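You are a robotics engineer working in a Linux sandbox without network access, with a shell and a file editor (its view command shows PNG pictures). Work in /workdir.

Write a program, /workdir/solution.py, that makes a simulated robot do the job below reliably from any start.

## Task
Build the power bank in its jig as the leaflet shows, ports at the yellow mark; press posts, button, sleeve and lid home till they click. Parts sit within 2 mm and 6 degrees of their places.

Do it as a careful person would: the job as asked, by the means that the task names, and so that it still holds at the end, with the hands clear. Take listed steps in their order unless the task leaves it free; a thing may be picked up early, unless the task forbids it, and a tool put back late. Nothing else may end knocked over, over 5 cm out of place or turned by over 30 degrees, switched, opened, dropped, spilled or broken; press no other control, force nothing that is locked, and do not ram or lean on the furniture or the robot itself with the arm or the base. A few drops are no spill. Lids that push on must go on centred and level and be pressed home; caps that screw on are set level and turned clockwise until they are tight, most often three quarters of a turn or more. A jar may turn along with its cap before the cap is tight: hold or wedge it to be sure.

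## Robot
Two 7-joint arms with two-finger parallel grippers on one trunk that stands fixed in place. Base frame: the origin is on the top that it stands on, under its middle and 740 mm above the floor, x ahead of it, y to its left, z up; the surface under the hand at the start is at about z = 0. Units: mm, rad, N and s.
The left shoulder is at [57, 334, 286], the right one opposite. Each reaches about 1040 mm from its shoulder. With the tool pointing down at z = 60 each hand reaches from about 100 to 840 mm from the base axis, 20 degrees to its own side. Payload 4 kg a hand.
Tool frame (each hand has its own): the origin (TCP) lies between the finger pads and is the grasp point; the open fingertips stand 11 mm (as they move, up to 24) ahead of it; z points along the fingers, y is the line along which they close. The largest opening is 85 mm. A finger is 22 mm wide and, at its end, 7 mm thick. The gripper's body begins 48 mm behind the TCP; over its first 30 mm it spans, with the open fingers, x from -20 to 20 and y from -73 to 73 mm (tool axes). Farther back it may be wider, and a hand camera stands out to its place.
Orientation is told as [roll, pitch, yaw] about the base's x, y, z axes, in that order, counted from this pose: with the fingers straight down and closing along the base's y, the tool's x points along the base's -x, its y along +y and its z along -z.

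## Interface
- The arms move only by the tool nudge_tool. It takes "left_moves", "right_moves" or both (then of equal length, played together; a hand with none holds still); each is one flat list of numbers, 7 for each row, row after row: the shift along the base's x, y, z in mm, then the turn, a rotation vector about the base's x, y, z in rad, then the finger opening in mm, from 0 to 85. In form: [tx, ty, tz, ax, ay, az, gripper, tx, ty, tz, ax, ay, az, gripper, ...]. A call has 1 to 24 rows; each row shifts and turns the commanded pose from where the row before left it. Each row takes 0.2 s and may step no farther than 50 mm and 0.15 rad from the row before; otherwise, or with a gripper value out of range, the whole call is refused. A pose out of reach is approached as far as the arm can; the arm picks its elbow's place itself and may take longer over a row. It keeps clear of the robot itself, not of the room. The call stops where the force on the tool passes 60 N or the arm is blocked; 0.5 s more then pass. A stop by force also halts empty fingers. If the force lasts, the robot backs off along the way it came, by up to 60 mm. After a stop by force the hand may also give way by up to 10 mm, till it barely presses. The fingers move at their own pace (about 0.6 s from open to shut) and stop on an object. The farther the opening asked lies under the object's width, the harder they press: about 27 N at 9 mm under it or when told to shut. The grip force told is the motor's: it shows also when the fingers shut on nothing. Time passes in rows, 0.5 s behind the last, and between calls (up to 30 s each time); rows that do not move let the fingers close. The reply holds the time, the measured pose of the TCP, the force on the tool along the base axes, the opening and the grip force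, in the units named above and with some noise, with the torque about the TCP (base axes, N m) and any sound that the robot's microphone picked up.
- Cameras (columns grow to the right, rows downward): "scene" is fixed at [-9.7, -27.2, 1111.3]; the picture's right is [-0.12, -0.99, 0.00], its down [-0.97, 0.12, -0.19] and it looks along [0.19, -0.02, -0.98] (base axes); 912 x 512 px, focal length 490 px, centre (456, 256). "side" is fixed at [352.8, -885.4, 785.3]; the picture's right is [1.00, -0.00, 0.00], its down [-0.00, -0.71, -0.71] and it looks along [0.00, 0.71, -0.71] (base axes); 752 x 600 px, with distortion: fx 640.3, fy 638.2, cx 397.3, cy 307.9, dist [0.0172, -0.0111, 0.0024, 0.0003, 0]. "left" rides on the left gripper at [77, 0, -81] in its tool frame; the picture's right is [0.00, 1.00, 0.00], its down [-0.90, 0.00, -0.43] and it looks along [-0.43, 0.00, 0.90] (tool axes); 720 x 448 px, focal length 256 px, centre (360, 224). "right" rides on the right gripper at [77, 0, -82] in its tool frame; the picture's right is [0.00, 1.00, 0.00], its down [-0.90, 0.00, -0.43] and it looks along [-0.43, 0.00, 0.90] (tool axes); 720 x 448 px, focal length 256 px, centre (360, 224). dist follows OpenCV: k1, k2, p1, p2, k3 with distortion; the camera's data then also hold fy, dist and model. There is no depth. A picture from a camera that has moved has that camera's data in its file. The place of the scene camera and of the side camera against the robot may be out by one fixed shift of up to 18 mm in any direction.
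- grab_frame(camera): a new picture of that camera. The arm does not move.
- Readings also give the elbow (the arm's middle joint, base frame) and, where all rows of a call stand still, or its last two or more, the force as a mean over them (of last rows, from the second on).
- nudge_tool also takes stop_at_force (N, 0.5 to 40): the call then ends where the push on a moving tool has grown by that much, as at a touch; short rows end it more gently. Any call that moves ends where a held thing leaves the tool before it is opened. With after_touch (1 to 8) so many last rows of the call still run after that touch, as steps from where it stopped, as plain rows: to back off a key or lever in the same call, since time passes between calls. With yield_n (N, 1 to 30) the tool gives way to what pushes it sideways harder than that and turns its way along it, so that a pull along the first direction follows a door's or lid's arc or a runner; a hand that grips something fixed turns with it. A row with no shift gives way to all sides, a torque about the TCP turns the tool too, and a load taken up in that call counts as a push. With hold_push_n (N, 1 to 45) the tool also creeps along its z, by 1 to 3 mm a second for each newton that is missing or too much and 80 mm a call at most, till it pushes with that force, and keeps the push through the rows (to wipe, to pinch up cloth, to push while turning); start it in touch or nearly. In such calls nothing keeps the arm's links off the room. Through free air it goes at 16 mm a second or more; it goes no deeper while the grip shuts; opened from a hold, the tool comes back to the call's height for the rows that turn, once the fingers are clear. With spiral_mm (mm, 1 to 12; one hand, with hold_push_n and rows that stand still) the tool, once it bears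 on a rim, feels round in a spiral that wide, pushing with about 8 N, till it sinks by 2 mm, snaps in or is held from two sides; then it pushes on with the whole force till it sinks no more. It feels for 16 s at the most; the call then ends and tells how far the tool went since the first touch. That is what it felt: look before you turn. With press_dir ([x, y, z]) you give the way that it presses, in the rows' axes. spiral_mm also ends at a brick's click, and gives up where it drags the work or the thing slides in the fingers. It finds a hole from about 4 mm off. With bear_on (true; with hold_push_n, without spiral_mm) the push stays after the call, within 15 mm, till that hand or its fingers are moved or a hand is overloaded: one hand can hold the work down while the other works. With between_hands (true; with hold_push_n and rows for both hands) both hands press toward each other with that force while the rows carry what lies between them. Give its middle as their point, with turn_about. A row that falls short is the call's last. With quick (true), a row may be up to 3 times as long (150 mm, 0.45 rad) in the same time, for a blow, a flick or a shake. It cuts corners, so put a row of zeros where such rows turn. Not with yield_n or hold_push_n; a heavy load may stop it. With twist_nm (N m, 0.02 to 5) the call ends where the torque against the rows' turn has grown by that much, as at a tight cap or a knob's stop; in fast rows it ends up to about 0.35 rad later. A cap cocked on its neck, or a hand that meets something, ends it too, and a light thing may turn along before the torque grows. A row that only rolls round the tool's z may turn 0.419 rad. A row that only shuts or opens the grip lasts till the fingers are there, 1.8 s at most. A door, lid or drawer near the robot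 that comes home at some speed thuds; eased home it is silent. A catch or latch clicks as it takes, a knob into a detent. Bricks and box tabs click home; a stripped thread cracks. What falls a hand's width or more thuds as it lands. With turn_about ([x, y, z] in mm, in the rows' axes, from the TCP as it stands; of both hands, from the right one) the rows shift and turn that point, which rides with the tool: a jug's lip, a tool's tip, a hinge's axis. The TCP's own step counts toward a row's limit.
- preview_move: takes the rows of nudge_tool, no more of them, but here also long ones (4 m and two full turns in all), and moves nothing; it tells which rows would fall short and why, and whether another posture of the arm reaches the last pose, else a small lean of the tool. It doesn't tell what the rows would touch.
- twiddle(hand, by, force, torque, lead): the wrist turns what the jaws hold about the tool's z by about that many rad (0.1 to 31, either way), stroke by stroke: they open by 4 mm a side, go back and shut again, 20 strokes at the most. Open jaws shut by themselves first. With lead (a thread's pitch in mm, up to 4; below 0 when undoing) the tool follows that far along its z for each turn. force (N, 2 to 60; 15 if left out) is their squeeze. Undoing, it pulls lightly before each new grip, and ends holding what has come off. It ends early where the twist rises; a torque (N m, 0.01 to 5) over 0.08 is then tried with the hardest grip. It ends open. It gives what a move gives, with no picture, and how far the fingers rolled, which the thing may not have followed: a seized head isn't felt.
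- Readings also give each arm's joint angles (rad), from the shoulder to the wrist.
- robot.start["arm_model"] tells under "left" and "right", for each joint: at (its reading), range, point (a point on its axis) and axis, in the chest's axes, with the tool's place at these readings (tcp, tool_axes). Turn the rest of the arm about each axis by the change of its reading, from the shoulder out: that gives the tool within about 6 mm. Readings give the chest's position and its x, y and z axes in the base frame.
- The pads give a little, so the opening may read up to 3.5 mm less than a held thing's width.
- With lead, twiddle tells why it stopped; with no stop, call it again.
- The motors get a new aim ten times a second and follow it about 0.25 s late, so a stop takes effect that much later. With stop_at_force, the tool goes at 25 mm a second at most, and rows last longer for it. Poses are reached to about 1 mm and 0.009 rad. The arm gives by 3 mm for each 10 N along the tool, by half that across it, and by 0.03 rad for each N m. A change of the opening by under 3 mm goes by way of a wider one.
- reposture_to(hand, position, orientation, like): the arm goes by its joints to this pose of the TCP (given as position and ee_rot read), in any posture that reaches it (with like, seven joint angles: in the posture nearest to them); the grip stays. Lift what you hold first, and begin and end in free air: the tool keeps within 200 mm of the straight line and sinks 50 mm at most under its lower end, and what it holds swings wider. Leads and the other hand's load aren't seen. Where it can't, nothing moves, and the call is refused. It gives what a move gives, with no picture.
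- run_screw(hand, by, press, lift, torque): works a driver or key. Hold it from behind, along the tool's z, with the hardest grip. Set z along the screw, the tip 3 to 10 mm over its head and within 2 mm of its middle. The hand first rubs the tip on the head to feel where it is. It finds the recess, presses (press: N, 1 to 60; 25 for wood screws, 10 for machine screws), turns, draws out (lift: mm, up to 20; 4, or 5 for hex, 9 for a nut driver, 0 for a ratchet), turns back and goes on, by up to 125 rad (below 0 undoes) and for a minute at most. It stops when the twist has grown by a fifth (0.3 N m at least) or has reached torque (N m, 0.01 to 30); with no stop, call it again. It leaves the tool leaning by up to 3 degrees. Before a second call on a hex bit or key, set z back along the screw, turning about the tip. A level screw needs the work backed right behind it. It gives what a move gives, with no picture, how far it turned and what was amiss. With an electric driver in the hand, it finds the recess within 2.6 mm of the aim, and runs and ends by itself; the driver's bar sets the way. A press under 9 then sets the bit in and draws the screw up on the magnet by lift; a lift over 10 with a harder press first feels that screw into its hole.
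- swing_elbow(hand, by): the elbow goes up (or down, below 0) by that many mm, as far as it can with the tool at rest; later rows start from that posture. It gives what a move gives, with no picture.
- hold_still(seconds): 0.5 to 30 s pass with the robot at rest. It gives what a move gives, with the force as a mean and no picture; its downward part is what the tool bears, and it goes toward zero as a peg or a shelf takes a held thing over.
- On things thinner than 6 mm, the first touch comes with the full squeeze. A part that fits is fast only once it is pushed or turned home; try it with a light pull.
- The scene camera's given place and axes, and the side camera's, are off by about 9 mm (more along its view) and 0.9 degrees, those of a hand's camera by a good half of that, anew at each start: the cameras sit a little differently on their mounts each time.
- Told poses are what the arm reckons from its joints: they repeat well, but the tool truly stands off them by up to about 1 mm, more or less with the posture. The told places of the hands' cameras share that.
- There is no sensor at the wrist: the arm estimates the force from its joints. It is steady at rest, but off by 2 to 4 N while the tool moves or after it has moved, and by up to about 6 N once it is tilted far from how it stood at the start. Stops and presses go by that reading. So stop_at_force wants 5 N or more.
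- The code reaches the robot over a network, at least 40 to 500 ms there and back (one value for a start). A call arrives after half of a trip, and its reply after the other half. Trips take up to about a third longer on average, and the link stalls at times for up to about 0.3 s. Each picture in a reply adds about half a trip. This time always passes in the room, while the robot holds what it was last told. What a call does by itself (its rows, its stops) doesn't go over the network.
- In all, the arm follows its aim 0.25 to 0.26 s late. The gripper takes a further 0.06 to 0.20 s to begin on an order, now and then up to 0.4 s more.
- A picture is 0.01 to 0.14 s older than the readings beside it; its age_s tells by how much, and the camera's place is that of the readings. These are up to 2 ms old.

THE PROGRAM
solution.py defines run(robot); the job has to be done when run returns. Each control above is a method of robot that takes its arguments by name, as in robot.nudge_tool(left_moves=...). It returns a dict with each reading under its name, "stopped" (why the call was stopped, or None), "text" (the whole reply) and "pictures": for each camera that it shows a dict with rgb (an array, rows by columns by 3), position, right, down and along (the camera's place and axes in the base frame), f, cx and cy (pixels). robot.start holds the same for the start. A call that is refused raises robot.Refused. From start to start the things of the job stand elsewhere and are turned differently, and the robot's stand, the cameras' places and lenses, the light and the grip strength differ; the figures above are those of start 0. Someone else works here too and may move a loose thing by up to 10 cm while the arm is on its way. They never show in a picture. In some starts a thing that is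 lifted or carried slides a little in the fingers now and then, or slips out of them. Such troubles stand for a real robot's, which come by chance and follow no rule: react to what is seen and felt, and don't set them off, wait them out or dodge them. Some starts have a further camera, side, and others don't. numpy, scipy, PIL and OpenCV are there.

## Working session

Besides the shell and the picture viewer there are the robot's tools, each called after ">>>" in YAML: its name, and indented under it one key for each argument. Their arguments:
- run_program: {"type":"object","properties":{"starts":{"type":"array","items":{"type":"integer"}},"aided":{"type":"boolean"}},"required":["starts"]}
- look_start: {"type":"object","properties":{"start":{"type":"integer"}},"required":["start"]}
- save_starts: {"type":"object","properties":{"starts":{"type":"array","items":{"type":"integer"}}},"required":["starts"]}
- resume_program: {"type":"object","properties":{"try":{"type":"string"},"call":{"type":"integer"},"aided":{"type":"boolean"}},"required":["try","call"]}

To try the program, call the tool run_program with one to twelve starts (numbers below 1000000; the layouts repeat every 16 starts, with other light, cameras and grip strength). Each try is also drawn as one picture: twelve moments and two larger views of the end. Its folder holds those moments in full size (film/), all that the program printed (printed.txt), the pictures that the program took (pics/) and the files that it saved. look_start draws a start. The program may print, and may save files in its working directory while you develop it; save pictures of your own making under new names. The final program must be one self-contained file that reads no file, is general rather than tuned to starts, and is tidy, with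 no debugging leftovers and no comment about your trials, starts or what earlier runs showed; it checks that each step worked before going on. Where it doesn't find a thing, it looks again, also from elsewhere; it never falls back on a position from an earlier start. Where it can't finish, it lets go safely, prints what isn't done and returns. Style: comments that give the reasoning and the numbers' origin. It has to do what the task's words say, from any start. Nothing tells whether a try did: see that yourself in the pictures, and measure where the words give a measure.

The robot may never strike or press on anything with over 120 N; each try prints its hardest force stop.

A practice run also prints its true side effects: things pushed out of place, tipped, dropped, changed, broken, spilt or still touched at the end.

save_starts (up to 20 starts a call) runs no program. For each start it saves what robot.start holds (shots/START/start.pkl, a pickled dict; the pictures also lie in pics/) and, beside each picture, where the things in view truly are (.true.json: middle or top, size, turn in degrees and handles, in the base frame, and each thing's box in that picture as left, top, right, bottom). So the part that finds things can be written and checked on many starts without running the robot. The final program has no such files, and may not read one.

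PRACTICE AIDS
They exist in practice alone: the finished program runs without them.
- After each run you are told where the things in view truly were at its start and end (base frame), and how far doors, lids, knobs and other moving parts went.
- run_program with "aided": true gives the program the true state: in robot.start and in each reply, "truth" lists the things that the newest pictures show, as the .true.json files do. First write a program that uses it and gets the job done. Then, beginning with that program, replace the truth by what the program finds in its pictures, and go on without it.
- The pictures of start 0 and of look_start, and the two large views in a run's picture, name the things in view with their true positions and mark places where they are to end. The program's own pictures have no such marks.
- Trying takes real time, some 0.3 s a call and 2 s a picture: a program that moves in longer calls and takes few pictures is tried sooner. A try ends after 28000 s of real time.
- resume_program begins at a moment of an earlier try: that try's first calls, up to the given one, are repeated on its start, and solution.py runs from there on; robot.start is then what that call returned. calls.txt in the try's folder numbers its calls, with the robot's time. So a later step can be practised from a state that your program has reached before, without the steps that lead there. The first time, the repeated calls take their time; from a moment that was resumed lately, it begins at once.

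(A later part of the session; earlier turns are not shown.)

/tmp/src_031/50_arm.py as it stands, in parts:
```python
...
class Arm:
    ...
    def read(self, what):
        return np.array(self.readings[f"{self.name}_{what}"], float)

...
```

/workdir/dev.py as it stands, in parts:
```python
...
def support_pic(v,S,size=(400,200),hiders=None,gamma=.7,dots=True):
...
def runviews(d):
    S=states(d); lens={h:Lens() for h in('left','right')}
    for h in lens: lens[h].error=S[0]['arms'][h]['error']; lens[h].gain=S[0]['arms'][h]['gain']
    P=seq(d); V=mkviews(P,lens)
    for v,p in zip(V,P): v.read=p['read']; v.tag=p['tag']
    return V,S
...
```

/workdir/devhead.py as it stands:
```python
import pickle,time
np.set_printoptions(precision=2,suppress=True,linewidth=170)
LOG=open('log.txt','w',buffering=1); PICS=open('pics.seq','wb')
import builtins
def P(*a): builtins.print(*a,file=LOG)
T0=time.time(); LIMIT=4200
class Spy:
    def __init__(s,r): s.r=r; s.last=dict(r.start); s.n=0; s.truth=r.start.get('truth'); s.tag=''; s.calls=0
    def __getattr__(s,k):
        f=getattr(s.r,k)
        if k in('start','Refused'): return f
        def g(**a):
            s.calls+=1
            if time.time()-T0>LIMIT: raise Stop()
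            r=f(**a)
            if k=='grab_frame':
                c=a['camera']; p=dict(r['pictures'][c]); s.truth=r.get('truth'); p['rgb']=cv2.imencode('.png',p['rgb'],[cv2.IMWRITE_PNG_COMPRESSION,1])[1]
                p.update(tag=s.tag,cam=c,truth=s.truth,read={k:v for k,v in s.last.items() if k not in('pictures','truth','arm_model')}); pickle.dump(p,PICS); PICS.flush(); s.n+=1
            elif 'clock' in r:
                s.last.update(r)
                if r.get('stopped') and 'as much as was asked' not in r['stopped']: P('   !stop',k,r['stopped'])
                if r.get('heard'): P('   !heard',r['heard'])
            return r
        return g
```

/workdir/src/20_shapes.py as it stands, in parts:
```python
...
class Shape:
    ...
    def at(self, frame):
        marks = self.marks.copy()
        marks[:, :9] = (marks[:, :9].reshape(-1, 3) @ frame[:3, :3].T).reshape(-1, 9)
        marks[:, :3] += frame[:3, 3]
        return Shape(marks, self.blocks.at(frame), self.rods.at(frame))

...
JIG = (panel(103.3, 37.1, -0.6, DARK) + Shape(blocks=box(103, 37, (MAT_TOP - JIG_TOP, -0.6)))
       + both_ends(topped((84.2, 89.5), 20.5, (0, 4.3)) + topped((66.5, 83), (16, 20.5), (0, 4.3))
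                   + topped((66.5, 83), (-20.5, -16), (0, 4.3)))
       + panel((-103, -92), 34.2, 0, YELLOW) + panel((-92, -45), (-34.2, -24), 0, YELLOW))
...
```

```bash
cd /workdir; cat src/70_work.py; cat devhead.py devtail.py dev.py
```

```text
# ---------------------------------------------------------------------------
# Moving about, looking and fetching
# ---------------------------------------------------------------------------

# x, y, z, yaw and pitch of the left hand; the right one mirrors them. They cover
# the table, and turn and tip the camera enough to tell how it is mounted.
SURVEY = [(380, 430, 250, PI / 2, 0.3), (470, 260, 240, 0.6, 0.1), (300, 290, 250, 0.6, 0.4),
          (300, 190, 250, PI / 2, 0.1), (400, 120, 150, PI / 2, -0.2), (340, 20, 150, PI, -0.3),
          (230, 90, 260, PI, 0.1), (450, 170, 220, PI, 0.4), (350, -20, 200, -PI / 2, 0.4),
          (430, 260, 240, -PI / 2, 0.3), (480, 390, 240, PI, 0.2), (340, 330, 250, PI, 0),
          (290, 520, 230, -PI / 2 - 0.6, -0.1)]


class Worker:
    def __init__(self, robot):
        self.readings = dict(robot.start, snaps=0, pops=0)
        self.arms = [Arm(robot, self.readings, name) for name in ("left", "right")]
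        self.bench = Bench()
        self.plan = Planner(self.bench, self.arms)
        self.todo = list(STEPS)
        self.surveys_left = 0  # for the present step
        self.last_seen = None  # where to look, should the part in hand go astray

    def rise(self, arm):
        above = raised(arm.aim, arm.load_boxes())
        if arm.held and above[2, 3] > arm.aim[2, 3] + 13:
            arm.move(shift(z=13) @ arm.aim, pace=2)  # drawn out fast, a part can take its neighbour along
        if above[2, 3] > arm.aim[2, 3] + 3:
            arm.move(above)

    def travel(self, arm, goal):
        step = step_between(arm.aim, goal)
        if length(step[:3]) < 70 and length(step[3:]) < 0.3:
            arm.move(goal)
        elif stops := self.plan.route(arm, goal):
            for stop in stops:
                arm.reposture(stop)
        else:
            raise Mishap(f"no free way for the {arm.name} hand")

    def park(self, arm):
        if length(arm.tool[:3, 3] - arm.parked[:3, 3]) > 10:
            self.rise(arm)
            self.travel(arm, arm.parked)

    def go_over(self, arm, goal):
        """Bring the hand, through the free air over the parts, to a pose or straight above it."""
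        self.park(self.plan.other(arm))
        self.rise(arm)
        self.travel(arm, raised(goal, arm.load_boxes()))

    def tour(self, arm, poses):
        """A view from each of these poses that the hand can get to."""
        views = []
        arm.set_opening(85)
        for goal in poses:
            try:
                self.go_over(arm, goal)
                views.append(arm.look())
            except Mishap:
                continue
        return views

    def missing(self):
        return Counter(step.kind for step in self.todo) - Counter(thing.kind for thing in self.bench.loose)

    def survey(self):
        """Look over the whole table for the parts that are still to be fitted; if need be, from new places again."""
        views = []
        for effort, offset in enumerate((shift(), shift(-35, 30, 15), shift(15, -40, -25))):
            for arm in self.arms:
                views += self.tour(arm, [offset @ hand_pose((x, y * arm.side, z), yaw * arm.side, pitch)
                                         for x, y, z, yaw, pitch in SURVEY])
                if not self.bench.jig:
                    own = [view for view in views if view.lens is arm.lens]
                    balance_colours(own)
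                    calibrate_by_features(own)
            table = TableMap(views, *TABLE_AREA)
            if not self.bench.jig:
                self.bench.find_jig(table, views)
            if self.bench.jig:
                self.bench.loose = []
                if not self.bench.find_parts(table, views, self.missing(), effort):
                    break
        return views

    def look_around(self, place):
        """Views of a place from above and from four sides."""
        arm, poses = self.arms[int(place[1] < 0)], []
        for dx, dy in ((0, 0), (-70, 80), (70, 80), (70, -80), (-70, -80)):
            options = [hand_pose((place[0] + dx, place[1] + dy, 200), yaw, 0.25) @ shift(-50) for yaw in range(6)]
            options = [tool for tool in options if arm.reaches(tool)
                       and gap(hand_boxes(85).at(tool), self.bench.obstacles()) > 15]
            poses += sorted(options, key=lambda tool: strain(arm.joints_for(tool)))[:1]
        return self.tour(arm, poses)

    def inspect(self, thing):
        """The stubby button looks much the same on any face, so it is looked at closely from five sides."""
        arm, fixed, views = self.arms[int(thing.middle[1] < 0)], self.bench.obstacles() + self.bench.clutter, []
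        self.rise(arm)
        arm.set_opening(25)
        for yaw in np.arange(5) * 0.4 * PI:
            for distance in (45, 70, 100, 150):
                tool = hand_pose(thing.middle, yaw, -0.25) @ shift(z=-distance)
                if self.plan.can_work(arm, tool) and gap(hand_boxes(25).at(tool), fixed) > 8:
                    with contextlib.suppress(Mishap):
                        self.go_over(arm, tool)
                        arm.move(tool)
                        views.append(arm.look())
                    break
        thing.choose_face(views, self.bench.hiders(but=thing) + self.bench.clutter)

    def measure_grip(self, arm, free=True):
        """Look how the held part sits in the fingers. Returns the view.

        Only where it hangs `free` does enough of it show to search for a longer
        slide, or to judge a round part at all.
        """
        thing, view = arm.held, arm.look()
        if arm.has_lost():
            raise Mishap(f"the {thing.kind} has slipped out of the fingers")
        if thing.kind in ROUND and not free:
            return view
        newest = view.in_hand(self.bench.built.solids.at(self.bench.stack).grown(-0.3))
        pads = shift(z=fingertip(arm.width) - 8)
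        # The flat pads leave a part free only to slide along them and to swing about y.
        spread = (0.25, 0.7, 1.5, 0.008, 0.008, 1e-4) if thing.kind in ROUND else (2, 1, 1.5, 0.008, 0.04, 0.012)

        def fitted(guess, views):
            return fit(thing.shape, guess, views, spread, pivot=pads)

        grip, share = fitted(arm.expected_grip, [newest])
        if free and share < max(0.6, thing.share - 0.12):
            # Its weight draws it down, and swings it far only if it is held off its middle.
            down = -unit(arm.tool[2, :3] * (1, 0, 1))
            lever = np.cross(apply(arm.grip, thing.shape.middle) - pads[:3, 3], down)[1]
            angles = np.copysign(0.09, lever) * np.arange(-1, 10 if abs(lever) > 6 else 2)
            guesses = [pose(down * slide) @ turn_about(pads[:3, 3], Y * angle) @ arm.grip
                       for slide, angle in itertools.product(range(0, 31, 3), angles)]
            jaws = box(11, 45, (-30, 8)).at(pads)
            other, other_share = max((fitted(guess, [newest]) for guess in guesses
                                      if thing.shape.solids.at(guess).clearance(jaws) < 0),
                                     key=lambda found: found[1], default=(grip, share))
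            if other_share > max(share + 0.15, FAIR):
                grip, share = other, other_share
        if share < (0.2 if thing.kind in ROUND else LIKELY):  # a rod's flanks hardly show against the pads
            raise Mishap(f"the {thing.kind} does not sit in the fingers as it should")
        corners = thing.shape.solids.corners()
        if length(apply(grip, corners) - apply(arm.grip, corners)).max() > 2:
            arm.expect(grip)
        # As long as it has not moved, the pictures before help with their other backgrounds.
        arm.grip_views = arm.grip_views[-2:] + [newest]
        arm.grip, thing.share = fitted(arm.expected_grip, arm.grip_views)
        thing.frame = arm.tool @ arm.grip
        return view

    def aim_at(self, arm, thing, hiders, views):
        """Take one more look at a part, and refit it to the looks so far."""
        views.append(arm.look())
        in_sight = hiders.hide(views[-1].eye, thing.solids[0].corners()).mean() < 0.8
        if in_sight and Thing(thing.kind, thing.frame).refit(views[-1:], 2, hiders).share < max(0.5 * thing.share, 0.25):
            self.bench.empty_places.append(thing.middle)
            raise Mishap(f"the {thing.kind} is not where it was seen")
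        thing.refit(views, 2, hiders)

    def close_on(self, arm, thing, grasp):
        """From where the fingers stand clear, go in and grip."""
        clear, closed = way_in(thing.frame, grasp)
        arm.move(clear)
        if arm.feel(closed) > 2.5:
            arm.slide(clear)
            raise Mishap(f"the fingers met something on their way to the {thing.kind}")
        if self.readings["stopped"]:
            arm.move(pose(unit(clear[:3, 3] - closed[:3, 3]) * 1.5) @ arm.tool)
        # The first pinch pushes the part to the middle and may cock it; the second finds it lying square.
        arm.set_opening(0)
        arm.set_opening(max(arm.width, grasp.width) + 4)
        arm.set_opening(0)
        if not max(grasp.width - 3.5, SHUT) < arm.width < grasp.width + 2:
            self.bench.empty_places += [thing.middle] * (arm.width < SHUT)
            arm.set_opening(max(arm.width, grasp.width) + 8)
            arm.slide(clear)
            raise Mishap(f"the fingers did not close properly on the {thing.kind}")
        self.bench.snags.clear()
        # The jaws have centred the part and turned it square to them; the rest is as it was seen.
        error = step_between(np.eye(4), inverse(arm.tool) @ closed) * (1, 0, 1, 0, 1, 0)
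        arm.take(thing, moved(np.eye(4), error) @ inverse(grasp.tool))

    def aside(self, arm, tool):
        """A pose beside this one, for a second line of sight."""
        fixed = self.bench.obstacles() + (self.holder().boxes() if self.holder() else Boxes())
        options = filter(arm.reaches, (raised(tool @ shift(y=y), hand_boxes(0)) for y in (45, -45, 0)))
        return max(options, key=lambda option: min(gap(arm.limb(option, round(arm.width))[1:], fixed), 15), default=tool)

    def shove(self, arm, start, way):
        self.bench.snags.append(start)
        self.go_over(arm, start)
        arm.set_opening(0)
        if arm.feel(start) < 3:
            arm.feel(pose(way) @ start, force=10)
            self.last_seen += (arm.tool - start)[:3, 3] / 2
            arm.move(pose(-8 * unit(way) + 3 * Z) @ arm.aim)

    def make_room(self, thing):
        """Push a hemmed-in part into the open; failing that, return a grasp of what is in the way."""
        if not (push := next(self.plan.without([thing]).pushes(thing), None)):
            pick, self.bench.kept_free = self.plan.clearing(thing)
            if pick:
                return pick
        # Pushed, it may roll or swing; and if nothing will do, it may be mistaken. So it has to be found anew.
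        self.bench.loose.remove(thing)
        self.bench.empty_places.append(thing.middle)
        self.last_seen = thing.middle
        if push:
            self.shove(*push)
        raise Mishap(f"the {thing.kind} lay where no grasp had room")

    def pick_up(self, step):
        if self.surveys_left and not any(thing.kind == step.kind for thing in self.bench.loose):
            self.surveys_left -= 1
            self.survey()
        if not (things := [thing for thing in self.bench.loose if thing.kind == step.kind]):
            raise Mishap(f"no {step.kind} is to be seen")
        if step.kind == "button":
            self.inspect(things[0])
        _, arm, thing, grasp, opening = self.plan.pick(step, things) or self.make_room(things[0])
        self.bench.snags.append(thing.frame @ grasp.tool)
        clear = way_in(thing.frame, grasp)[0]
        # Leaning with its camera uppermost, the hand has to stand back, or its fingers would hide the part.
        above = raised(clear @ shift(z=-140 * max(0, clear[2, 0])), hand_boxes(0))
        self.rise(arm)
        arm.set_opening(opening)
        self.go_over(arm, self.aside(arm, above))
        self.bench.loose.remove(thing)
        self.last_seen, hiders, views = thing.middle, self.bench.hiders() + self.bench.clutter, []
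        self.aim_at(arm, thing, hiders, views)
        thing.bed(self.bench.supports(), views, hiders)
        clear = way_in(thing.frame, grasp)[0]
        arm.move(raised(clear, arm.load_boxes()))
        arm.move(clear, pace=20)
        self.aim_at(arm, thing, hiders, views)
        mistaken = thing.reconsider(views, hiders) | thing.choose_side(views, hiders)
        thing.bed(self.bench.supports(), views, hiders)
        if mistaken:
            self.bench.snags.pop()
            self.bench.loose.append(thing)
        else:
            self.close_on(arm, thing, grasp)
            for goal in self.plan.drawing_out(arm) or [pose(-25 * unit(thing.frame[:3, :3] @ grasp.way_in)) @ arm.aim]:
                arm.move(goal, pace=13)
            self.rise(arm)
            self.measure_grip(arm)
        self.last_seen = None

    def hand_over(self, giver, meeting):
        taker, thing, grasp = self.plan.other(giver), giver.held, meeting.grasp
        self.go_over(giver, meeting.giver_tool)
        self.measure_grip(giver)
        hiders, views = hand_boxes(round(giver.width)).at(giver.tool), []
        away = way_in(thing.frame, grasp)[0] @ shift(z=-70)
        taker.set_opening(grasp.width + 14)
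        self.travel(taker, away)
        try:
            # The taker goes by its own pictures, as the two arms disagree by up to 2 mm.
            for stop in (self.aside(taker, away), away @ shift(z=65)):
                taker.move(stop)
                self.aim_at(taker, thing, hiders, views)
            before = thing.frame
            turned, thing.top_seen = thing.choose_side(views, hiders), True
            if turned:
                giver.expect(giver.grip @ inverse(before) @ thing.frame)
                return
            self.close_on(taker, thing, grasp)
        finally:
            if not taker.held:
                taker.move(away)
        giver.let_go()
        giver.move(giver.aim @ shift(z=-90))
        self.measure_grip(taker)

    def set_down(self, arm):
        self.park(self.plan.other(arm))
        self.rise(arm)
        thing, (goal, drop) = arm.held, self.plan.setting_down(arm)
        self.go_over(arm, goal)
        arm.feel(shift(z=8) @ goal)
        arm.feel(shift(z=-5) @ goal, force=5, pace=1.5)
        arm.let_go()
        arm.move(arm.aim @ shift(z=-45), pace=10)
        thing.frame, self.bench.kept_free = shift(z=-drop) @ goal @ arm.grip, Boxes()
        self.bench.loose.append(thing)

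    def holder(self):
        return next((arm for arm in self.arms if arm.held), None)

    def fetch(self, step):
        """Get the part into a hand that can place it. Returns that arm and the part's place in the stack."""
        for _ in range(12):
            if not (arm := self.holder()):
                self.pick_up(step)
            elif arm.held.kind != step.kind:
< truncated lines 304-343 >
...|%d %d %d]'%(*s[:3],*(s[3:]*1000))
def wrap(cls,name,before=None,after=None):
    f=getattr(cls,name)
    def g(s,*a,**k):
        c=before(s,*a,**k) if before else None; r=f(s,*a,**k)
        if after: after(s,c,r,*a,**k)
        return r
    setattr(cls,name,g)
STATE=open('state.seq','wb')
def dump(s,what):
    b=s.bench; pickle.dump(dict(what=what,n=SPY.n,calls=SPY.calls,todo=len(s.todo),jig=b.jig.frame,racks=[r.frame for r in b.racks],stack=b.stack,loose=[(t.kind,t.frame,t.share) for t in b.loose],arms={a.name:dict(error=a.lens.error,gain=a.lens.gain,grip=a.grip,held=a.held and a.held.kind,opening=a.opening) for a in s.arms}),STATE); STATE.flush()
def tr(kind,p):
    c=sorted([t for t in SPY.truth or [] if _NAMES.get(t['name'])==kind],key=lambda t:length(p-t['centre'])); return c[0] if c else None
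def tnear(kind,p):
    c=tr(kind,p); return 'truth %d %d z%d-%d y%d t%d'%(*c['centre'][:2],*np.array(c['foot_top_z'])-22,c['yaw'],c['tilt']) if c else ''
_fit,_ev=fit,evidence; LAST={}; EV=[]
def fit(*a,**k):
    r=_fit(*a,**k); LAST['q']=r[1]; LAST['n']=LAST.get('n',0)+1; return r
def evidence(*a,**k):
    EV.append(_ev(*a,**k)); return EV[-1]
def _step(s,st): SPY.tag=st.kind; P('== %s %d  t=%d call=%d pic=%d'%(st.kind,st.x,s.readings['clock'],SPY.calls,SPY.n)); dump(s,'step')
wrap(Builder,'do_step',_step)
wrap(Worker,'survey',None,lambda s,c,r:P('survey',len(s.bench.loose),'of',len(s.todo),s.bench.jig.frame[:3,3],'pics',SPY.n,[(t.kind,t.middle.astype(int).tolist(),round(float(t.share),2)) for t in s.bench.loose if t.share<.46]))
wrap(Planner,'pick',None,lambda s,c,r,*a:r and P(' pick',r.arm.name,r.thing.middle.astype(int),'c%.1f g%.1f o%d q%.2f'%(r.cost,r.grasp.cost,r.opening-r.grasp.width,r.thing.share)))
wrap(Worker,'aim_at',lambda s,a,t,*x:t.frame,lambda s,c,r,a,t,*x:P('  aim #%d'%(SPY.n-1),d6(c,t.frame),'q%.2f'%t.share,tnear(t.kind,t.middle)))
wrap(Thing,'choose_side',lambda s,*a:EV.clear(),lambda s,c,r,v,*a:len(EV)>1 and (r or SPY.tag) and P('  side',s.kind,np.array(EV).astype(int),'up %.1f'%s.up[2],'TURNED' if r else ''))
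def _grip(s,c,r,a,**k):
    t=tr(a.held.kind,a.held.middle); st=step_between(c[0],a.grip); big=length(st[:3])>2.5 or length(st[3:])>.035
    P('  GRIP' if big else '  grip','#%d'%(SPY.n-1),d6(c[0],a.grip),'q%.2f w%.1f'%(a.held.share,a.width),'searched' if LAST['n']-c[1]>5 else '',(a.tool[:3,:3].T@(a.held.middle-t['centre'])).round(1) if t else ''); dump(s,'grip')
wrap(Worker,'measure_grip',lambda s,a,**k:(a.grip,LAST['n']),_grip)
wrap(Worker,'hand_over',lambda s,a,m:P(' handover',m.giver_tool[:3,3].astype(int),m.giver_tool[:3,2],'call',SPY.calls))
wrap(Worker,'set_down',lambda s,a:P(' SET DOWN call',SPY.calls))
wrap(Worker,'shove',lambda s,a,st,w:P('  SHOVE',a.name,st[:3,3].astype(int),st[:3,1],st[:3,2],w.astype(int),'call',SPY.calls))
wrap(Planner,'drawing_out',None,lambda s,c,r,a:r and P('  draw out',d6(a.aim,r[-1])))
wrap(Bench,'add',None,lambda s,c,r,t,v:SPY.tag in(t.kind,'x') and P('  found',t.kind,t.middle.astype(int),t.up,'q%.2f'%t.share,tnear(t.kind,t.middle)))
wrap(Bench,'find_parts',lambda *a:time.process_time(),lambda s,c,r,*a:(r or SPY.tag) and P('  search %ds, effort %d, missing'%(time.process_time()-c,a[-1]),dict(r)))
wrap(Arm,'sweep',lambda s,g:P('  sweep',s.name,g[:3,3].astype(int)))
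wrap(Builder,'measure_stack',None,lambda s,c,r,*a:(P('  stack',d6(s.bench.jig.frame,s.bench.stack),'q%.2f'%LAST['q']),dump(s,'stack')))
wrap(Builder,'lower',None,lambda s,c,r,a,h,*x,**k:(s.readings['stopped'] or s.height(a)>h+2.5) and P('  %s at %.1f (aim %.1f)'%('touch' if h<s.todo[0].seat else 'MISS',s.height(a),h),tnear(a.held.kind,a.held.middle)))
wrap(Builder,'press',lambda s,st:P('  PRESS call',SPY.calls))
wrap(Bench,'on_stack',None,lambda s,c,r,*a:P('  on stack',r and (r.middle,r.share)))
wrap(Builder,'recover',lambda s,*a,**k:P('  recover call',SPY.calls,'pic',SPY.n,[(x.tool[:3,3].astype(int).tolist(),x.width) for x in s.arms if x.held]))
MAXREC=14
def _sv(s):
    s.nsv=getattr(s,'nsv',0)+1
    if s.nsv>2: raise Stop()
wrap(Worker,'survey',_sv)
def _feel(s,c,r,g,*a,**k):
    if sys._getframe(2).f_code.co_name in('shove','close_on') and r>2.5: P('  feel: left %.1f'%r,s.tool[:3,3],s.read('wrist_force'))
import sys
wrap(Arm,'feel',None,_feel)
class Stop(BaseException): pass
def _rec(s,*a,**k):
    s.nrec=getattr(s,'nrec',0)+1
    if s.nrec>MAXREC: raise Stop()
wrap(Builder,'recover',_rec)
def main(B): B.build()
def run(robot):
    global SPY
    SPY=Spy(robot); t0=time.time()
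    try: main(Builder(SPY))
    except Stop: P('STOPPED')
    except Exception: P(traceback.format_exc())
    P('end t=%d real=%d cpu=%d'%(SPY.last['clock'],time.time()-t0,time.process_time()))
wrap(Thing,'reconsider',lambda s,*a:(s.frame,s.share),lambda s,c,r,*a:r and P('  RECONSIDERED',s.kind,d6(c[0],s.frame),'%.2f>%.2f'%(c[1],s.share)))
wrap(Bench,'is_mirage',None,lambda s,c,r,t:r and P('  mirage',t.kind,t.middle.astype(int),'q%.2f'%t.share,tnear(t.kind,t.middle)))
wrap(Planner,'clearing',lambda *a:time.process_time(),lambda s,c,r,t:P('  CLEAR',r[0] and (r[0].thing.kind,r[0].thing.middle.astype(int)),'%ds call %d'%(time.process_time()-c,SPY.calls)))
wrap(Thing,'choose_face',lambda s,*a:EV.clear(),lambda s,c,r,v,h:(P('  FACE #%d-%d'%(SPY.n-len(v),SPY.n-1),s.middle.astype(int),s.frame[:3,2],'q%.2f'%s.share,np.array(EV).astype(int),tnear('button',s.middle)),pickle.dump((SPY.n-len(v),SPY.n,s.middle,h.frames,h.halves),open('faces.seq','ab'))))
import glob,pickle,time,os,sys
from mont import mont
for f in sorted(glob.glob('/workdir/src/*.py')): exec(compile(open(f).read(),f,'exec'))
np.set_printoptions(precision=2,suppress=True,linewidth=170)
DS={int(d.split('start')[1])%16:d for d in glob.glob('/workdir/runs/00[67]_start*')}
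def mkviews(P,lens):
    V=[]
    for p in P:
        h=p['cam']
        if h not in lens: continue
        r=p['read']; v=View(p,pose(r[h+'_position'],Rotation.from_euler('xyz',r[h+'_ee_rot']).as_matrix()@np.diag([-1.,1,-1])),r[h+'_grip_width'],lens[h]); v.h=h; v.truth=p.get('truth'); V.append(v)
    return V
def load(k):
    lens={'left':Lens(),'right':Lens()}; V=mkviews(pickle.load(open(DS[k]+'/pics.pkl','rb')),lens); f=f'/tmp/lens{k}.pkl'
    if not os.path.exists(f):
        for h in lens: calibrate_by_features([v for v in V if v.h==h])
        pickle.dump({h:lens[h].error for h in lens},open(f,'wb'))
    for h,e in pickle.load(open(f,'rb')).items(): lens[h].error=e
    for h in lens: balance_colours([v for v in V if v.h==h])
    T={(t['name'],round(t['centre'][0]/8) if t['name'] in('round cell','brass post') else 0,round(t['centre'][1]/8) if t['name'] in('round cell','brass post') else 0):t for v in V for t in v.truth}
    m=[t for t in T.values() if t['name']=='minus rail'][0]['centre']
    return V,list(T.values()),shift(m[0]+33,m[1]-222)@turn(-Z*PI/2)
NAMES={'case foot':'foot','minus rail':'minus rail','deep cell spacer':'deep spacer','shallow cell spacer':'shallow spacer','plus rail':'plus rail','charging board':'board','round cell':'cell','brass post':'post','push button':'button','case sleeve':'sleeve','case lid':'lid'}
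def tpose(t): return pose(t['centre'])@turn(Z*np.radians(t['yaw']))@shift(z=-t['size'][2]/2)
def overlay(v,shapes,around=None,size=(640,400),zoom=None,hiders=None,gamma=.7,spacing=3,rotate=True):
    P=v.project(np.concatenate([s.solids.corners().reshape(-1,3) for s in shapes]) if around is None else np.reshape(around,(-1,3)))
    c=P.mean(0); A=np.eye(2)
    if rotate and len(P)>2:
        d=np.linalg.svd(P-c,full_matrices=False)[2][0]; A=np.array([d,[-d[1],d[0]]])
    Q=(P-c)@A.T; c=c+(Q.max(0)+Q.min(0))/2@A
    z=zoom or min(np.array(size)/(np.ptp(Q,axis=0)+14)); M=np.c_[A*z,np.array(size)/2-A@c*z]
    im=cv2.warpAffine(v.rgb,M,size,flags=cv2.INTER_CUBIC); im=((im/255.)**gamma*255).astype(np.uint8)
    for s in shapes:
        if not len(s.marks): continue
        for q in Edges(v,s,hiders or Boxes(),spacing).pixel@M[:,:2].T+M[:,2]: cv2.circle(im,(int(q[0]*16),int(q[1]*16)),12,(255,0,255),-1,cv2.LINE_AA,4)
    return im
def nearest(V,p,n=5):
    V=[v for v in V if v.shows(np.array([p]))[0]]; return sorted(V,key=lambda v:length(v.eye-p))[:n]
def close0():
    lens={'left':Lens(),'right':Lens()}; V=mkviews(pickle.load(open('/workdir/runs/005_start0/pics.pkl','rb'))+pickle.load(open('/workdir/runs/003_start0/pics.pkl','rb')),lens); f='/tmp/lensc0.pkl'
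    if not os.path.exists(f):
        for h in lens: calibrate_by_features([v for v in V if v.h==h])
        pickle.dump({h:lens[h].error for h in lens},open(f,'wb'))
    for h,e in pickle.load(open(f,'rb')).items(): lens[h].error=e
    return V
def seq(d):
    f=open(glob.glob('/workdir/runs/'+d+'/pics.seq')[0],'rb'); P=[]
    while 1:
        try: p=pickle.load(f)
        except Exception: return P
        p['rgb']=cv2.imdecode(p['rgb'],1); P.append(p)
def toolof(r,h): return pose(r[h+'_position'],Rotation.from_euler('xyz',r[h+'_ee_rot']).as_matrix()@np.diag([-1.,1,-1]))
def wire(v,B,im=None,s=2,col=(255,0,255)):
    if im is None: im=((cv2.resize(v.rgb,None,fx=s,fy=s,interpolation=cv2.INTER_CUBIC)/255.)**.6*255).astype(np.uint8)
    for c in (v.project(B.corners())+.5)*s-.5:
        for i,j in itertools.combinations(range(8),2):
            if i^j in(1,2,4): cv2.line(im,tuple(map(int,c[i]*16)),tuple(map(int,c[j]*16)),col,1,cv2.LINE_AA,4)
    return im
def mkarms():
    s=pickle.load(open('/workdir/shots/0/start.pkl','rb')); return [Arm(None,s,h) for h in('left','right')]
def ortho(v,F,xs,ys,s=3,gamma=.55,grid=20):
    u,w=np.meshgrid(np.arange(xs[0]*s,xs[1]*s)/s,np.arange(ys[0]*s,ys[1]*s)/s)
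    im=sample(v.rgb,v.project(apply(F,np.dstack([u,w,0*u]))),cv2.INTER_CUBIC); im=((im/255.)**gamma*255).astype(np.uint8)
    if grid:
      for x in range(xs[0]//grid*grid,xs[1],grid):
        cv2.putText(im,str(x),(int((x-xs[0])*s)-8,10),0,.35,(255,255,0))
        for y in range(ys[0]//grid*grid,ys[1],grid): cv2.circle(im,(int((x-xs[0])*s),int((y-ys[0])*s)),1,(255,0,255),-1); cv2.putText(im,str(y),(0,int((y-ys[0])*s)+3),0,.35,(255,255,0))
    return im
def fitdims(make,p,sets,iters=5,name='',prior=3.):
    """sets: list of [frame,views,hiders]"""
    from scipy.spatial import cKDTree
    keys=list(p); x=np.array([p[k] for k in keys],float)+.00137; x0=x.copy()
    for it in range(iters):
        S=make(**dict(zip(keys,x))); D=[make(**dict(zip(keys,x+1e-4*e))) for e in np.eye(len(x))]
        N=np.eye(len(x))/prior**2; g=-(x-x0)/prior**2; qs=[]
        for st in sets:
            f,vs,hid=st
            if it==0: f,q=fit(S,f,vs,(1.5,1.5,1.5,.03,.03,.02),hid)
            E=[e for v in vs if len(e:=Edges(v,S.at(f),hid,1.5))>5]; rows=[]
            if not E: continue
            for n,e in enumerate(E):
                r=e.rates(f); dm=[]
                for d in D:
                    pts=d.at(f).outline(e.view.eye)[0]; dd=(pts[cKDTree(pts).query(e.point)[1]]-e.point)/1e-4; dd[length(dd)>5]=0; dm.append((r[:,:3]*(dd@f[:3,:3])).sum(1))
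                nv=np.zeros((len(e),3*len(E))); nv[:,3*n:3*n+3]=r[:,:3]; rows.append(np.c_[np.array(dm).T,r,nv])
            A=np.concatenate(rows); sc,wh=map(np.concatenate,zip(*(e.scan(3) for e in E))); w,o=nearest_edges(sc,wh,np.zeros(len(A)),1.5 if it<2 else .8); qs.append(w.mean())
            k=len(x); H=A.T@(A*w[:,None]); b=A.T@(w*o); H[k:,k:]+=np.diag([.1]*3+[100]*3+[1/.15**2]*(3*len(E))); Hi=np.linalg.inv(H[k:,k:])
            N+=H[:k,:k]-H[:k,k:]@Hi@H[k:,:k]; g+=b[:k]-H[:k,k:]@Hi@b[k:]; st[0]=f; st.append((Hi,H[k:,:k],b[k:]))
        dx=np.linalg.solve(N,g); x+=dx
        for st in sets:
            if len(st)>3: Hi,C,b=st.pop(); st[0]=moved(st[0],(Hi@(b-C@dx))[:6])@st[0]
    print(name,' '.join('%s=%.2f(%.2f)'%t for t in zip(keys,x,np.sqrt(np.diag(np.linalg.inv(N))))),np.round(qs,2)); return make(**dict(zip(keys,x)))
def support_pic(v,S,size=(400,200),hiders=None,gamma=.7,dots=True):
    P=v.project(S.solids.corners().reshape(-1,3)); c=P.mean(0)
    d=np.linalg.svd(P-c,full_matrices=False)[2][0]; A=np.array([d,[-d[1],d[0]]])
    Q=(P-c)@A.T; c=c+(Q.max(0)+Q.min(0))/2@A
    z=min(np.array(size)/(np.ptp(Q,axis=0)+14)); M=np.c_[A*z,np.array(size)/2-A@c*z]
    im=cv2.warpAffine(v.rgb,M,size,flags=cv2.INTER_CUBIC); im=(np.clip(im*v.lens.gain/255.,0,1)**gamma*255).astype(np.uint8)
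    e=Edges(v,S,hiders or Boxes(),2.5)
    if dots and len(e):
        w=nearest_edges(*e.scan(3),np.zeros(len(e)),1.)[0]
        for q,x in zip(e.pixel@M[:,:2].T+M[:,2],w): cv2.circle(im,(int(q[0]*16),int(q[1]*16)),16,(0,255,255) if x>.6 else (255,255,0) if x>.3 else (255,0,255),-1,cv2.LINE_AA,4)
    return im
def things(k): return [Thing(*x) for x in pickle.load(open(f'/tmp/things{k}.pkl','rb'))]
def mosaic(V,z=8,low=(20,-640),high=(730,560),s=1.):
    u,w=np.meshgrid(np.arange(high[1],low[1],-1/s),np.arange(high[0],low[0],-1/s)); P=np.dstack([w,u,0*u+z]); A=0; W=0
    for v in V:
        d=P-v.eye; wt=(v.shows(P)*(np.abs(d[...,2])/length(d))**16*(300/v.eye[2])**2)[...,None]; A=A+sample(v.rgb,v.project(P))*v.lens.gain*wt; W=W+wt
    return (np.clip(A/(W+1e-9)/255,0,1)**.7*255).astype(np.uint8)
def bench(k):
    B=Bench(); B.jig=Thing('jig',pickle.load(open(f'/tmp/jig{k}.pkl','rb'))); B.racks=[Thing('rack',B.jig.frame@p) for p in RACK_PLACES]; B.loose=things(k); B.stack=B.jig.frame; B.clutter=Boxes(*pickle.load(open(f'/tmp/clutter{k}.pkl','rb')))
    return B
def states(d):
    f=open('/workdir/runs/'+d+'/state.seq','rb'); S=[]
    while 1:
        try: S.append(pickle.load(f))
        except Exception: return S
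def runviews(d):
    S=states(d); lens={h:Lens() for h in('left','right')}
    for h in lens: lens[h].error=S[0]['arms'][h]['error']; lens[h].gain=S[0]['arms'][h]['gain']
    P=seq(d); V=mkviews(P,lens)
    for v,p in zip(V,P): v.read=p['read']; v.tag=p['tag']
    return V,S
def bright(v,crop=None,s=1,label=None):
    im=(np.clip(v.rgb*v.lens.gain/255.,0,1)**.7*255).astype(np.uint8)
    if crop: im=im[crop[2]:crop[3],crop[0]:crop[1]]
    im=cv2.resize(im,None,fx=s,fy=s,interpolation=cv2.INTER_CUBIC)
    if label is not None: cv2.putText(im,str(label),(3,14),0,.5,(255,255,0))
    return im
def survey_set(d):
    if d.isdigit():
        V,T,J=load(int(d)); return V,bench(int(d))
    V,S=runviews(d); V=V[:26]; s=S[0]; B=Bench(); B.jig=Thing('jig',s['jig']); B.stack=B.jig.frame; B.racks=[Thing('rack',r) for r in s['racks']]; B.loose=[Thing(k,f) for k,f,q in s['loose']]
    return V,B
def restore(d,n):
    """bench, arms and planner as they were at picture n of a run"""
    V,S=runviews(d); s=[s for s in S if s['n']<=n+1][-1]; B=Bench(); B.jig=Thing('jig',s['jig']); B.stack=s['stack']; B.racks=[Thing('rack',r) for r in s['racks']]; B.loose=[Thing(k,f) for k,f,q in s['loose']]
    for st in STEPS[:len(STEPS)-s['todo']]: B.built+=SHAPES[st.kind].at(shift(st.x,0,st.seat))
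    R=dict(V[n].read); A=[Arm(None,R,h) for h in('left','right')]
    for a in A:
        x=s['arms'][a.name]; a.grip=x['grip']; a.held=x['held'] and Thing(x['held'],a.tool@a.grip)
    return V,B,A,Planner(B,A),STEPS[len(STEPS)-s['todo']]
```

```bash
cd /workdir; tail -12 src/70_work.py; cat devhead.py; for s in 123 126 135; do echo "--- $s"; sed -n '1,/== post/p' runs/034_start$s/log.txt | cut -c1-170 | head -75; done
```

```text
                self.pick_up(step)
            elif arm.held.kind != step.kind:
                self.set_down(arm)
            elif placing := self.plan.placing(arm, step, arm.grip, arm.width):
                return arm, placing[1]
            elif meeting := self.plan.meeting(arm, step, arm.grip, arm.width):
                self.hand_over(arm, meeting)
            else:
                self.set_down(arm)
        raise Mishap(f"found no grip to place the {step.kind} with")


import pickle,time
np.set_printoptions(precision=2,suppress=True,linewidth=170)
LOG=open('log.txt','w',buffering=1); PICS=open('pics.seq','wb')
import builtins
def P(*a): builtins.print(*a,file=LOG)
T0=time.time(); LIMIT=4200
class Spy:
    def __init__(s,r): s.r=r; s.last=dict(r.start); s.n=0; s.truth=r.start.get('truth'); s.tag=''; s.calls=0
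    def __getattr__(s,k):
        f=getattr(s.r,k)
        if k in('start','Refused'): return f
        def g(**a):
            s.calls+=1
            if time.time()-T0>LIMIT: raise Stop()
            r=f(**a)
            if k=='grab_frame':
                c=a['camera']; p=dict(r['pictures'][c]); s.truth=r.get('truth'); p['rgb']=cv2.imencode('.png',p['rgb'],[cv2.IMWRITE_PNG_COMPRESSION,1])[1]
                p.update(tag=s.tag,cam=c,truth=s.truth,read={k:v for k,v in s.last.items() if k not in('pictures','truth','arm_model')}); pickle.dump(p,PICS); PICS.flush(); s.n+=1
            elif 'clock' in r:
                s.last.update(r)
                if r.get('stopped') and 'as much as was asked' not in r['stopped']: P('   !stop',k,r['stopped'])
                if r.get('heard'): P('   !heard',r['heard'])
            return r
        return g
--- 123
  search 55s, effort 0, missing {'board': 1}
  search 193s, effort 1, missing {'board': 1}
  side board [ 117 -113  -50  117  -45  117 -112  117] up 1.0 TURNED
survey 17 of 17 [280.35  50.08  21.99] pics 78 [('board', [257, -172, 21], 0.42)]
== foot 0  t=428 call=168 pic=78
 pick left [189 272  12] c6.6 g3.1 o14 q0.69
  aim #78 [1.1 1.2 0.5|2 31 -1] q0.65 truth 191 272 z-14--4 y-90 t0
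  aim #79 [0.0 0.4 -0.4|6 8 0] q0.57 truth 191 272 z-14--4 y-90 t0
  side foot [  0 225] up 1.0 
  grip #80 [-0.4 -0.1 -0.3|5 -9 0] q0.53 w30.0 searched [-2.2 -0.1  0.8]
  grip #81 [0.1 -0.0 -0.4|1 2 -7] q0.44 w30.0 searched [-0.6  0.4  1.2]
  grip #82 [-1.6 0.9 -0.5|-11 -19 0] q0.51 w30.0 searched [-2.2  0.6  0.4]
  grip #83 [1.0 -0.8 0.6|11 15 0] q0.59 w30.0 searched [-1.4  1.1  1.2]
  stack [0.2 0.0 -1.4|0 0 -1] q0.62
  grip #84 [-0.9 0.9 -0.8|-8 -15 -2] q0.54 w30.0  [-2.4  0.4  0.5]
>> foot: what is in the jig does not look as it was built
  recover call 193 pic 85 [([281, 41, 56], 30.0)]
  grip #85 [1.1 -0.5 1.0|10 13 1] q0.59 w30.0 searched [-1.2  0.4  0.5]
 handover [ 329 -111  235] [ 0.   -0.79 -0.61] call 196
  sweep left [ 329 -111  345]
  grip #86 [2.1 -0.4 1.1|-8 2 10] q0.65 w30.0  [ 0.1 -0.1  0.6]
  aim #87 [0.7 0.4 1.2|14 -9 5] q0.64 truth 330 -122 z178-210 y89 t7
  aim #88 [0.5 -0.1 -0.6|-11 3 -8] q0.67 truth 330 -122 z179-210 y89 t7
  side foot [  0 524] up 1.0 
  grip #89 [-0.4 0.1 0.1|0 -2 -3] q0.63 w30.0 searched [-0.2 -0.   0.1]
 handover [ 351 -179  258] [ 0.29  0.01 -0.96] call 221
  grip #90 [0.6 -0.1 -0.1|0 0 0] q0.58 w30.0  [-0.2 -0.8 -0.6]
  aim #91 [-0.3 0.4 -0.7|-16 -9 -2] q0.69 truth 338 -144 z159-240 y119 t28
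  aim #92 [0.1 -0.1 -1.2|19 7 3] q0.67 truth 338 -145 z159-240 y119 t28
  grip #93 [-0.5 -0.2 0.4|0 -3 1] q0.59 w30.0 searched [0.4 0.2 0.8]
 handover [ 308 -100  220] [ 0.51 -0.39 -0.76] call 239
  grip #94 [-0.0 -0.0 -0.3|-1 -1 0] q0.58 w30.0  [0.6 0.1 2.1]
  aim #95 [0.3 0.4 0.7|-6 29 -18] q0.62 truth 339 -144 z160-241 y119 t27
  aim #96 [-0.3 -0.3 0.2|-1 -11 10] q0.62 truth 339 -144 z160-241 y119 t27
  grip #97 [-0.1 -0.3 -0.5|0 -1 2] q0.63 w30.0  [ 0.4 -0.3  0.8]
 handover [ 351 -179  258] [ 0.3   0.01 -0.96] call 256
  grip #98 [0.1 -0.0 0.0|0 0 0] q0.65 w30.0  [0.  0.3 0. ]
  aim #99 [0.0 0.5 -0.9|-4 -17 4] q0.67 truth 339 -144 z159-241 y119 t28
  aim #100 [-0.1 -0.2 -0.6|10 9 1] q0.62 truth 339 -145 z159-241 y119 t28
  grip #101 [-0.5 -0.1 -0.2|-4 -4 0] q0.60 w30.0 searched [ 1.5 -0.2  0.7]
  grip #102 [-0.5 0.1 0.2|1 1 0] q0.54 w30.0 searched [-0.5  0.6  1.6]
  grip #103 [-0.1 0.1 -0.0|0 0 0] q0.53 w30.0 searched [-1.5  0.2  1.9]
  grip #104 [-0.1 0.1 0.2|-1 0 0] q0.57 w30.0 searched [-0.9  0.6  1.3]
  stack [-0.0 1.9 -1.3|0 0 -5] q0.65
  grip #105 [0.0 0.0 -0.0|0 0 0] q0.55 w30.0  [-1.6  0.4  1.6]
  stack [-0.5 1.9 -0.7|2 0 0] q0.55
  grip #106 [0.4 -0.1 -0.3|0 2 0] q0.54 w30.0  [-1.  -0.   0.8]
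  touch at 0.2 (aim -25.0) truth 280 50 z0-10 y-90 t0
  grip #107 [0.5 -0.1 -0.5|1 2 -1] q0.52 w30.0  [-0.5 -0.1  0.3]
== post -73  t=692 call=293 pic=108
--- 126
survey 17 of 17 [329.23  50.38  22.01] pics 26 []
== foot 0  t=122 call=56 pic=26
 pick left [177 249  10] c10.8 g4.6 o14 q0.87
  aim #26 [1.1 1.1 0.5|9 12 2] q0.88 truth 179 249 z-22--1 y-117 t6
  aim #27 [-0.1 -0.6 0.1|0 -10 0] q0.81 truth 179 249 z-22--1 y-117 t6
  side foot [  0 377] up 1.0 
  grip #28 [0.2 0.2 0.1|-1 0 -2] q0.80 w29.9  [-0.6  0.3  0. ]
  grip #29 [0.0 -0.1 0.1|0 -1 -1] q0.76 w29.9  [-0.2  0.8  0.1]
  grip #30 [0.0 0.0 0.0|0 0 0] q0.59 w29.9  [-0.5  0.6  1.3]
  grip #31 [0.1 -0.0 0.1|0 0 2] q0.57 w29.9  [-0.7  1.3  0. ]
>> foot: what is in the jig does not look as it was built
  recover call 79 pic 32 [([329, 72, 160], 29.9)]
  grip #32 [0.0 -0.0 0.1|-1 -2 -3] q0.62 w29.9  [-0.6  1.3  0.1]
  grip #33 [-0.1 0.0 -0.0|0 0 0] q0.71 w29.9  [-0.8  0.8  0.6]
  grip #34 [-0.1 0.1 -0.1|0 1 2] q0.60 w29.9  [-0.3  0.8  0.5]
  grip #35 [-0.2 0.1 -0.1|0 0 2] q0.66 w29.9  [-0.1  1.3  0.9]
>> foot: what is in the jig does not look as it was built
  recover call 87 pic 36 [([329, 72, 159], 29.9)]
  grip #36 [0.0 -0.0 -0.0|0 0 0] q0.72 w29.9  [-0.8  1.2  0.2]
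  grip #37 [0.0 -0.1 0.1|0 -1 -1] q0.68 w29.9  [ 0.1  0.8 -0.2]
  grip #38 [0.1 0.0 0.0|0 0 0] q0.73 w29.9  [-0.9  1.   0.2]
  grip #39 [0.1 0.1 0.0|0 1 -1] q0.76 w29.9  [-0.   0.8 -0.1]
>> foot: what is in the jig does not look as it was built
  recover call 95 pic 40 [([329, 71, 159], 29.9)]
 SET DOWN call 95
 pick left [170 180   4] c5.4 g2.0 o9 q0.76
  aim #40 [-1.8 0.9 0.2|-7 -8 9] q0.85 truth 169 179 z-22--12 y-89 t0
  aim #41 [0.1 0.1 -0.3|3 -11 2] q0.77 truth 169 179 z-22--12 y-89 t0
  side foot [  0 733] up 1.0 
  grip #42 [0.6 0.2 -0.3|-2 -1 0] q0.67 w29.9  [-0.8  0.6  0.3]
  grip #43 [-0.2 0.0 0.2|1 0 -1] q0.64 w29.9  [-0.8  0.8  0.6]
  grip #44 [0.2 0.1 -0.1|0 0 0] q0.65 w29.9  [-0.7  0.5  0.5]
  grip #45 [-0.0 0.1 0.1|0 0 0] q0.66 w29.9  [-0.7  1.3  0.8]
  stack [-0.6 1.0 -0.3|1 0 1] q0.68
  grip #46 [-0.0 0.0 -0.0|0 0 0] q0.70 w29.9  [-0.8  1.6  1.2]
  stack [-0.5 1.1 -0.6|2 0 2] q0.67
  grip #47 [-0.0 -0.0 -0.0|1 0 0] q0.68 w29.9  [-0.9  1.2  0.9]
  touch at 0.4 (aim -25.0) truth 330 50 z0-10 y-90 t0
  grip #48 [-0.0 -0.0 -0.3|0 1 -1] q0.67 w29.9  [-0.9  1.1  0.6]
== post -73  t=265 call=140 pic=49
--- 135
  search 55s, effort 0, missing {'board': 1}
  search 246s, effort 1, missing {'board': 1}
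survey 17 of 17 [279.7   -0.09  22.  ] pics 78 [('board', [133, -57, 11], 0.37)]
== foot 0  t=396 call=168 pic=78
 pick left [191 222  12] c5.6 g2.0 o14 q0.79
  aim #78 [-0.1 0.7 -0.4|2 -16 0] q0.76 truth 191 222 z-14--4 y-90 t0
  aim #79 [0.1 -0.3 0.1|3 -12 0] q0.72 truth 191 222 z-14--4 y-90 t0
  side foot [  0 590] up 1.0 
  grip #80 [0.1 -0.2 -0.2|1 -1 1] q0.64 w29.9  [-0.3 -0.3  0.3]
  grip #81 [-0.1 -0.2 0.4|0 -3 -2] q0.59 w29.9  [-0.8  0.3  0.7]
  grip #82 [0.1 0.1 -0.2|-1 1 1] q0.60 w29.9  [-0.4  0.1 -0. ]
  grip #83 [0.1 -0.1 -0.0|0 0 0] q0.61 w29.9  [-1.  -0.3  0.9]
  stack [1.2 0.9 -0.7|5 0 1] q0.60
  grip #84 [-0.0 0.1 -0.1|0 0 0] q0.63 w29.9  [-1.  -0.9  0.7]
  stack [1.2 1.8 -0.9|4 0 2] q0.50
  grip #85 [-0.6 0.5 -1.3|-3 -14 -3] q0.55 w29.9  [-0.8 -0.3 -1.3]
  grip #86 [0.6 -0.7 1.1|4 13 4] q0.64 w29.9  [-0.6 -0.4 -0. ]
  grip #87 [0.1 0.1 0.0|-1 0 0] q0.63 w29.9  [-0.5  0.   0.3]
  stack [1.1 1.6 -0.8|3 1 1] q0.53
  touch at 2.9 (aim -0.5) truth 281 1 z12-22 y-90 t0
  grip #88 [0.0 0.1 -0.0|1 0 -1] q0.61 w29.9  [-0.6 -0.9  0.8]
  grip #89 [-0.1 0.1 0.2|3 -2 0] q0.63 w29.9  [-0.3 -0.5  0.7]
  grip #90 [-0.0 0.0 -0.1|0 0 0] q0.64 w29.9  [-0.6 -0.3  0.8]
  stack [1.1 1.7 -0.8|3 1 1] q0.55
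  touch at 2.9 (aim -0.5) truth 280 0 z12-23 y-90 t0
  grip #91 [-0.2 0.0 -0.1|0 -3 0] q0.55 w29.9  [-0.9  0.1  0.2]
  grip #92 [-0.2 0.1 -0.1|-4 -28 1] q0.63 w29.9  [-0.9 -0.   0.1]
  grip #93 [0.3 -0.1 0.4|2 8 0] q0.67 w29.9  [-0.7 -0.8  0.4]
  stack [1.2 1.6 -0.8|3 1 2] q0.54
  touch at 1.1 (aim -0.5) truth 280 2 z6-20 y-90 t1
  grip #94 [-0.9 0.2 -1.0|-1 -21 -2] q0.60 w29.9  [-1.6  0.3 -0.6]
  grip #95 [0.8 -0.2 1.0|0 18 2] q0.68 w29.9  [-0.8 -0.1  0.1]
  grip #96 [0.0 0.1 -0.0|0 0 0] q0.67 w29.9  [-0.9 -0.1  0.4]
  stack [1.2 1.5 -0.9|3 0 2] q0.55
  touch at 3.3 (aim -0.5) truth 280 1 z11-21 y-90 t0
  grip #97 [-0.5 0.4 -1.1|-3 13 -2] q0.59 w29.9  [-1.2  0.4 -1. ]
  grip #98 [-0.1 -0.1 0.4|-1 -1 0] q0.59 w29.9 searched [-1.3  0.2 -0.7]
  grip #99 [0.0 -0.0 0.0|1 1 0] q0.58 w29.9  [-1.2 -0.  -0.8]
  stack [1.2 1.5 -0.8|4 0 2] q0.56
  touch at 4.8 (aim -0.5) truth 282 1 z7-22 y-90 t1
  grip #100 [0.6 -0.3 0.9|5 18 2] q0.59 w29.9  [-0.1 -0.3  0.8]
  grip #101 [0.1 0.1 -0.3|0 3 -3] q0.61 w29.9  [-0.1 -0.7 -0. ]
  grip #102 [-0.6 0.1 -0.5|-3 -10 0] q0.56 w29.9  [-0.7 -0.4 -0.4]
  stack [1.2 1.8 -0.8|3 0 2] q0.55
  touch at 4.7 (aim -0.5) truth 281 -1 z8-22 y-90 t1
  GRIP #103 [-0.1 0.3 -1.0|-4 -35 2] q0.56 w29.9  [-0.9  0.3 -1. ]
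  grip #104 [-0.1 -0.3 0.6|0 -2 -1] q0.57 w29.9  [-1.2  0.3 -1.2]
>> foot: the foot does not go in
  recover call 281 pic 105 [([280, -1, 163], 29.9)]
  grip #105 [0.1 -0.1 0.2|0 2 0] q0.58 w29.9  [-1.1  0.2 -1. ]
 handover [ 330 -114  228] [ 0.04 -0.77 -0.64] call 282
  sweep left [ 330 -114  268]
  grip #106 [-0.1 -0.0 -0.1|0 -1 0] q0.56 w29.9 searched [-0.7  0.  -1.3]
  aim #107 [-0.1 -0.1 0.5|29 -17 2] q0.64 truth 331 -128 z151-227 y90 t23
  aim #108 [0.5 0.4 -1.8|-6 4 0] q0.62 truth 331 -128 z151-227 y90 t23
  side foot [ 34 340] up 0.9 
  grip #109 [-0.5 -0.6 0.3|-8 -2 3] q0.55 w29.9 searched [-1.4 -0.4  0.3]
  sweep right [281  52 162]
  grip #110 [-0.5 0.2 0.4|0 -4 -2] q0.49 w29.9 searched [-1.7 -0.6  1.5]
  grip #111 [-0.1 0.3 1.0|-3 5 -2] q0.49 w29.9 searched [-1.3 -0.3  2.5]
  grip #112 [0.6 0.3 -0.9|7 10 1] q0.50 w29.9 searched [-0.6  0.7  0.1]
  stack [0.5 -0.1 0.7|0 0 -1] q0.63
  grip #113 [0.1 -0.0 -0.0|0 -1 0] q0.50 w29.9  [-1.2 -0.5  1.2]
  stack [0.5 -0.2 0.3|0 0 0] q0.60
  GRIP #114 [-4.6 0.6 -2.1|-1 -80 10] q0.51 w29.9  [-5.7  0.9 -1.3]
  GRIP #115 [1.1 -1.9 -1.5|6 6 10] q0.49 w29.9 searched [-4.4 -1.2 -3. ]
  grip #116 [2.0 0.2 -1.1|7 20 -4] q0.49 w29.9  [-2.2 -1.  -4.4]
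  stack [0.5 -0.2 0.4|0 0 0] q0.59
  touch at 5.3 (aim -0.5) truth 280 0 z2-13 y-90 t1
  GRIP #117 [-4.2 -0.5 -3.2|1 -89 13] q0.47 w29.9  [-5.4 -0.6 -6.2]
  grip #118 [0.4 0.0 -0.4|-3 2 -2] q0.46 w29.9 searched [-5.  -0.8 -6.7]
  GRIP #119 [5.8 0.9 3.6|-5 100 -7] q0.60 w29.9  [ 0.6  0.  -1.6]
  stack [0.5 -0.2 0.3|0 0 0] q0.59
  touch at 2.4 (aim -0.5) truth 280 1 z0-10 y-90 t1
  grip #120 [-0.2 -0.1 -1.0|0 -18 -6] q0.57 w29.9  [ 1.4 -0.  -2.4]
```

```bash
cd /workdir; cat mont.py; cat > t44.py <<'E'
exec(open('dev.py').read())
ims=[]
for d,ns in(('034_start126',(29,30,31)),('034_start135',(81,83,84)),('034_start123',(81,83,84))):
    V,S=runviews(d); J=S[0]['jig']
    for n in ns:
        ims.append(support_pic(V[n],JIG.at(J),size=(600,300)))
cv2.imwrite('/tmp/a.png',np.vstack([np.hstack(ims[i:i+3]) for i in (0,3,6)])[...,::-1])
E
python t44.py
```

```text
import sys,cv2,numpy as np
def mont(ims,cols,out,scale=1):
    h=max(i.shape[0] for i in ims); w=max(i.shape[1] for i in ims); rows=-(-len(ims)//cols)
    M=np.zeros((rows*h,cols*w,3),np.uint8)
    for k,i in enumerate(ims): M[k//cols*h:k//cols*h+i.shape[0],k%cols*w:k%cols*w+i.shape[1]]=i
    if scale!=1: M=cv2.resize(M,None,fx=scale,fy=scale,interpolation=cv2.INTER_AREA if scale<1 else cv2.INTER_CUBIC)
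    cv2.imwrite(out,M[...,::-1])
```

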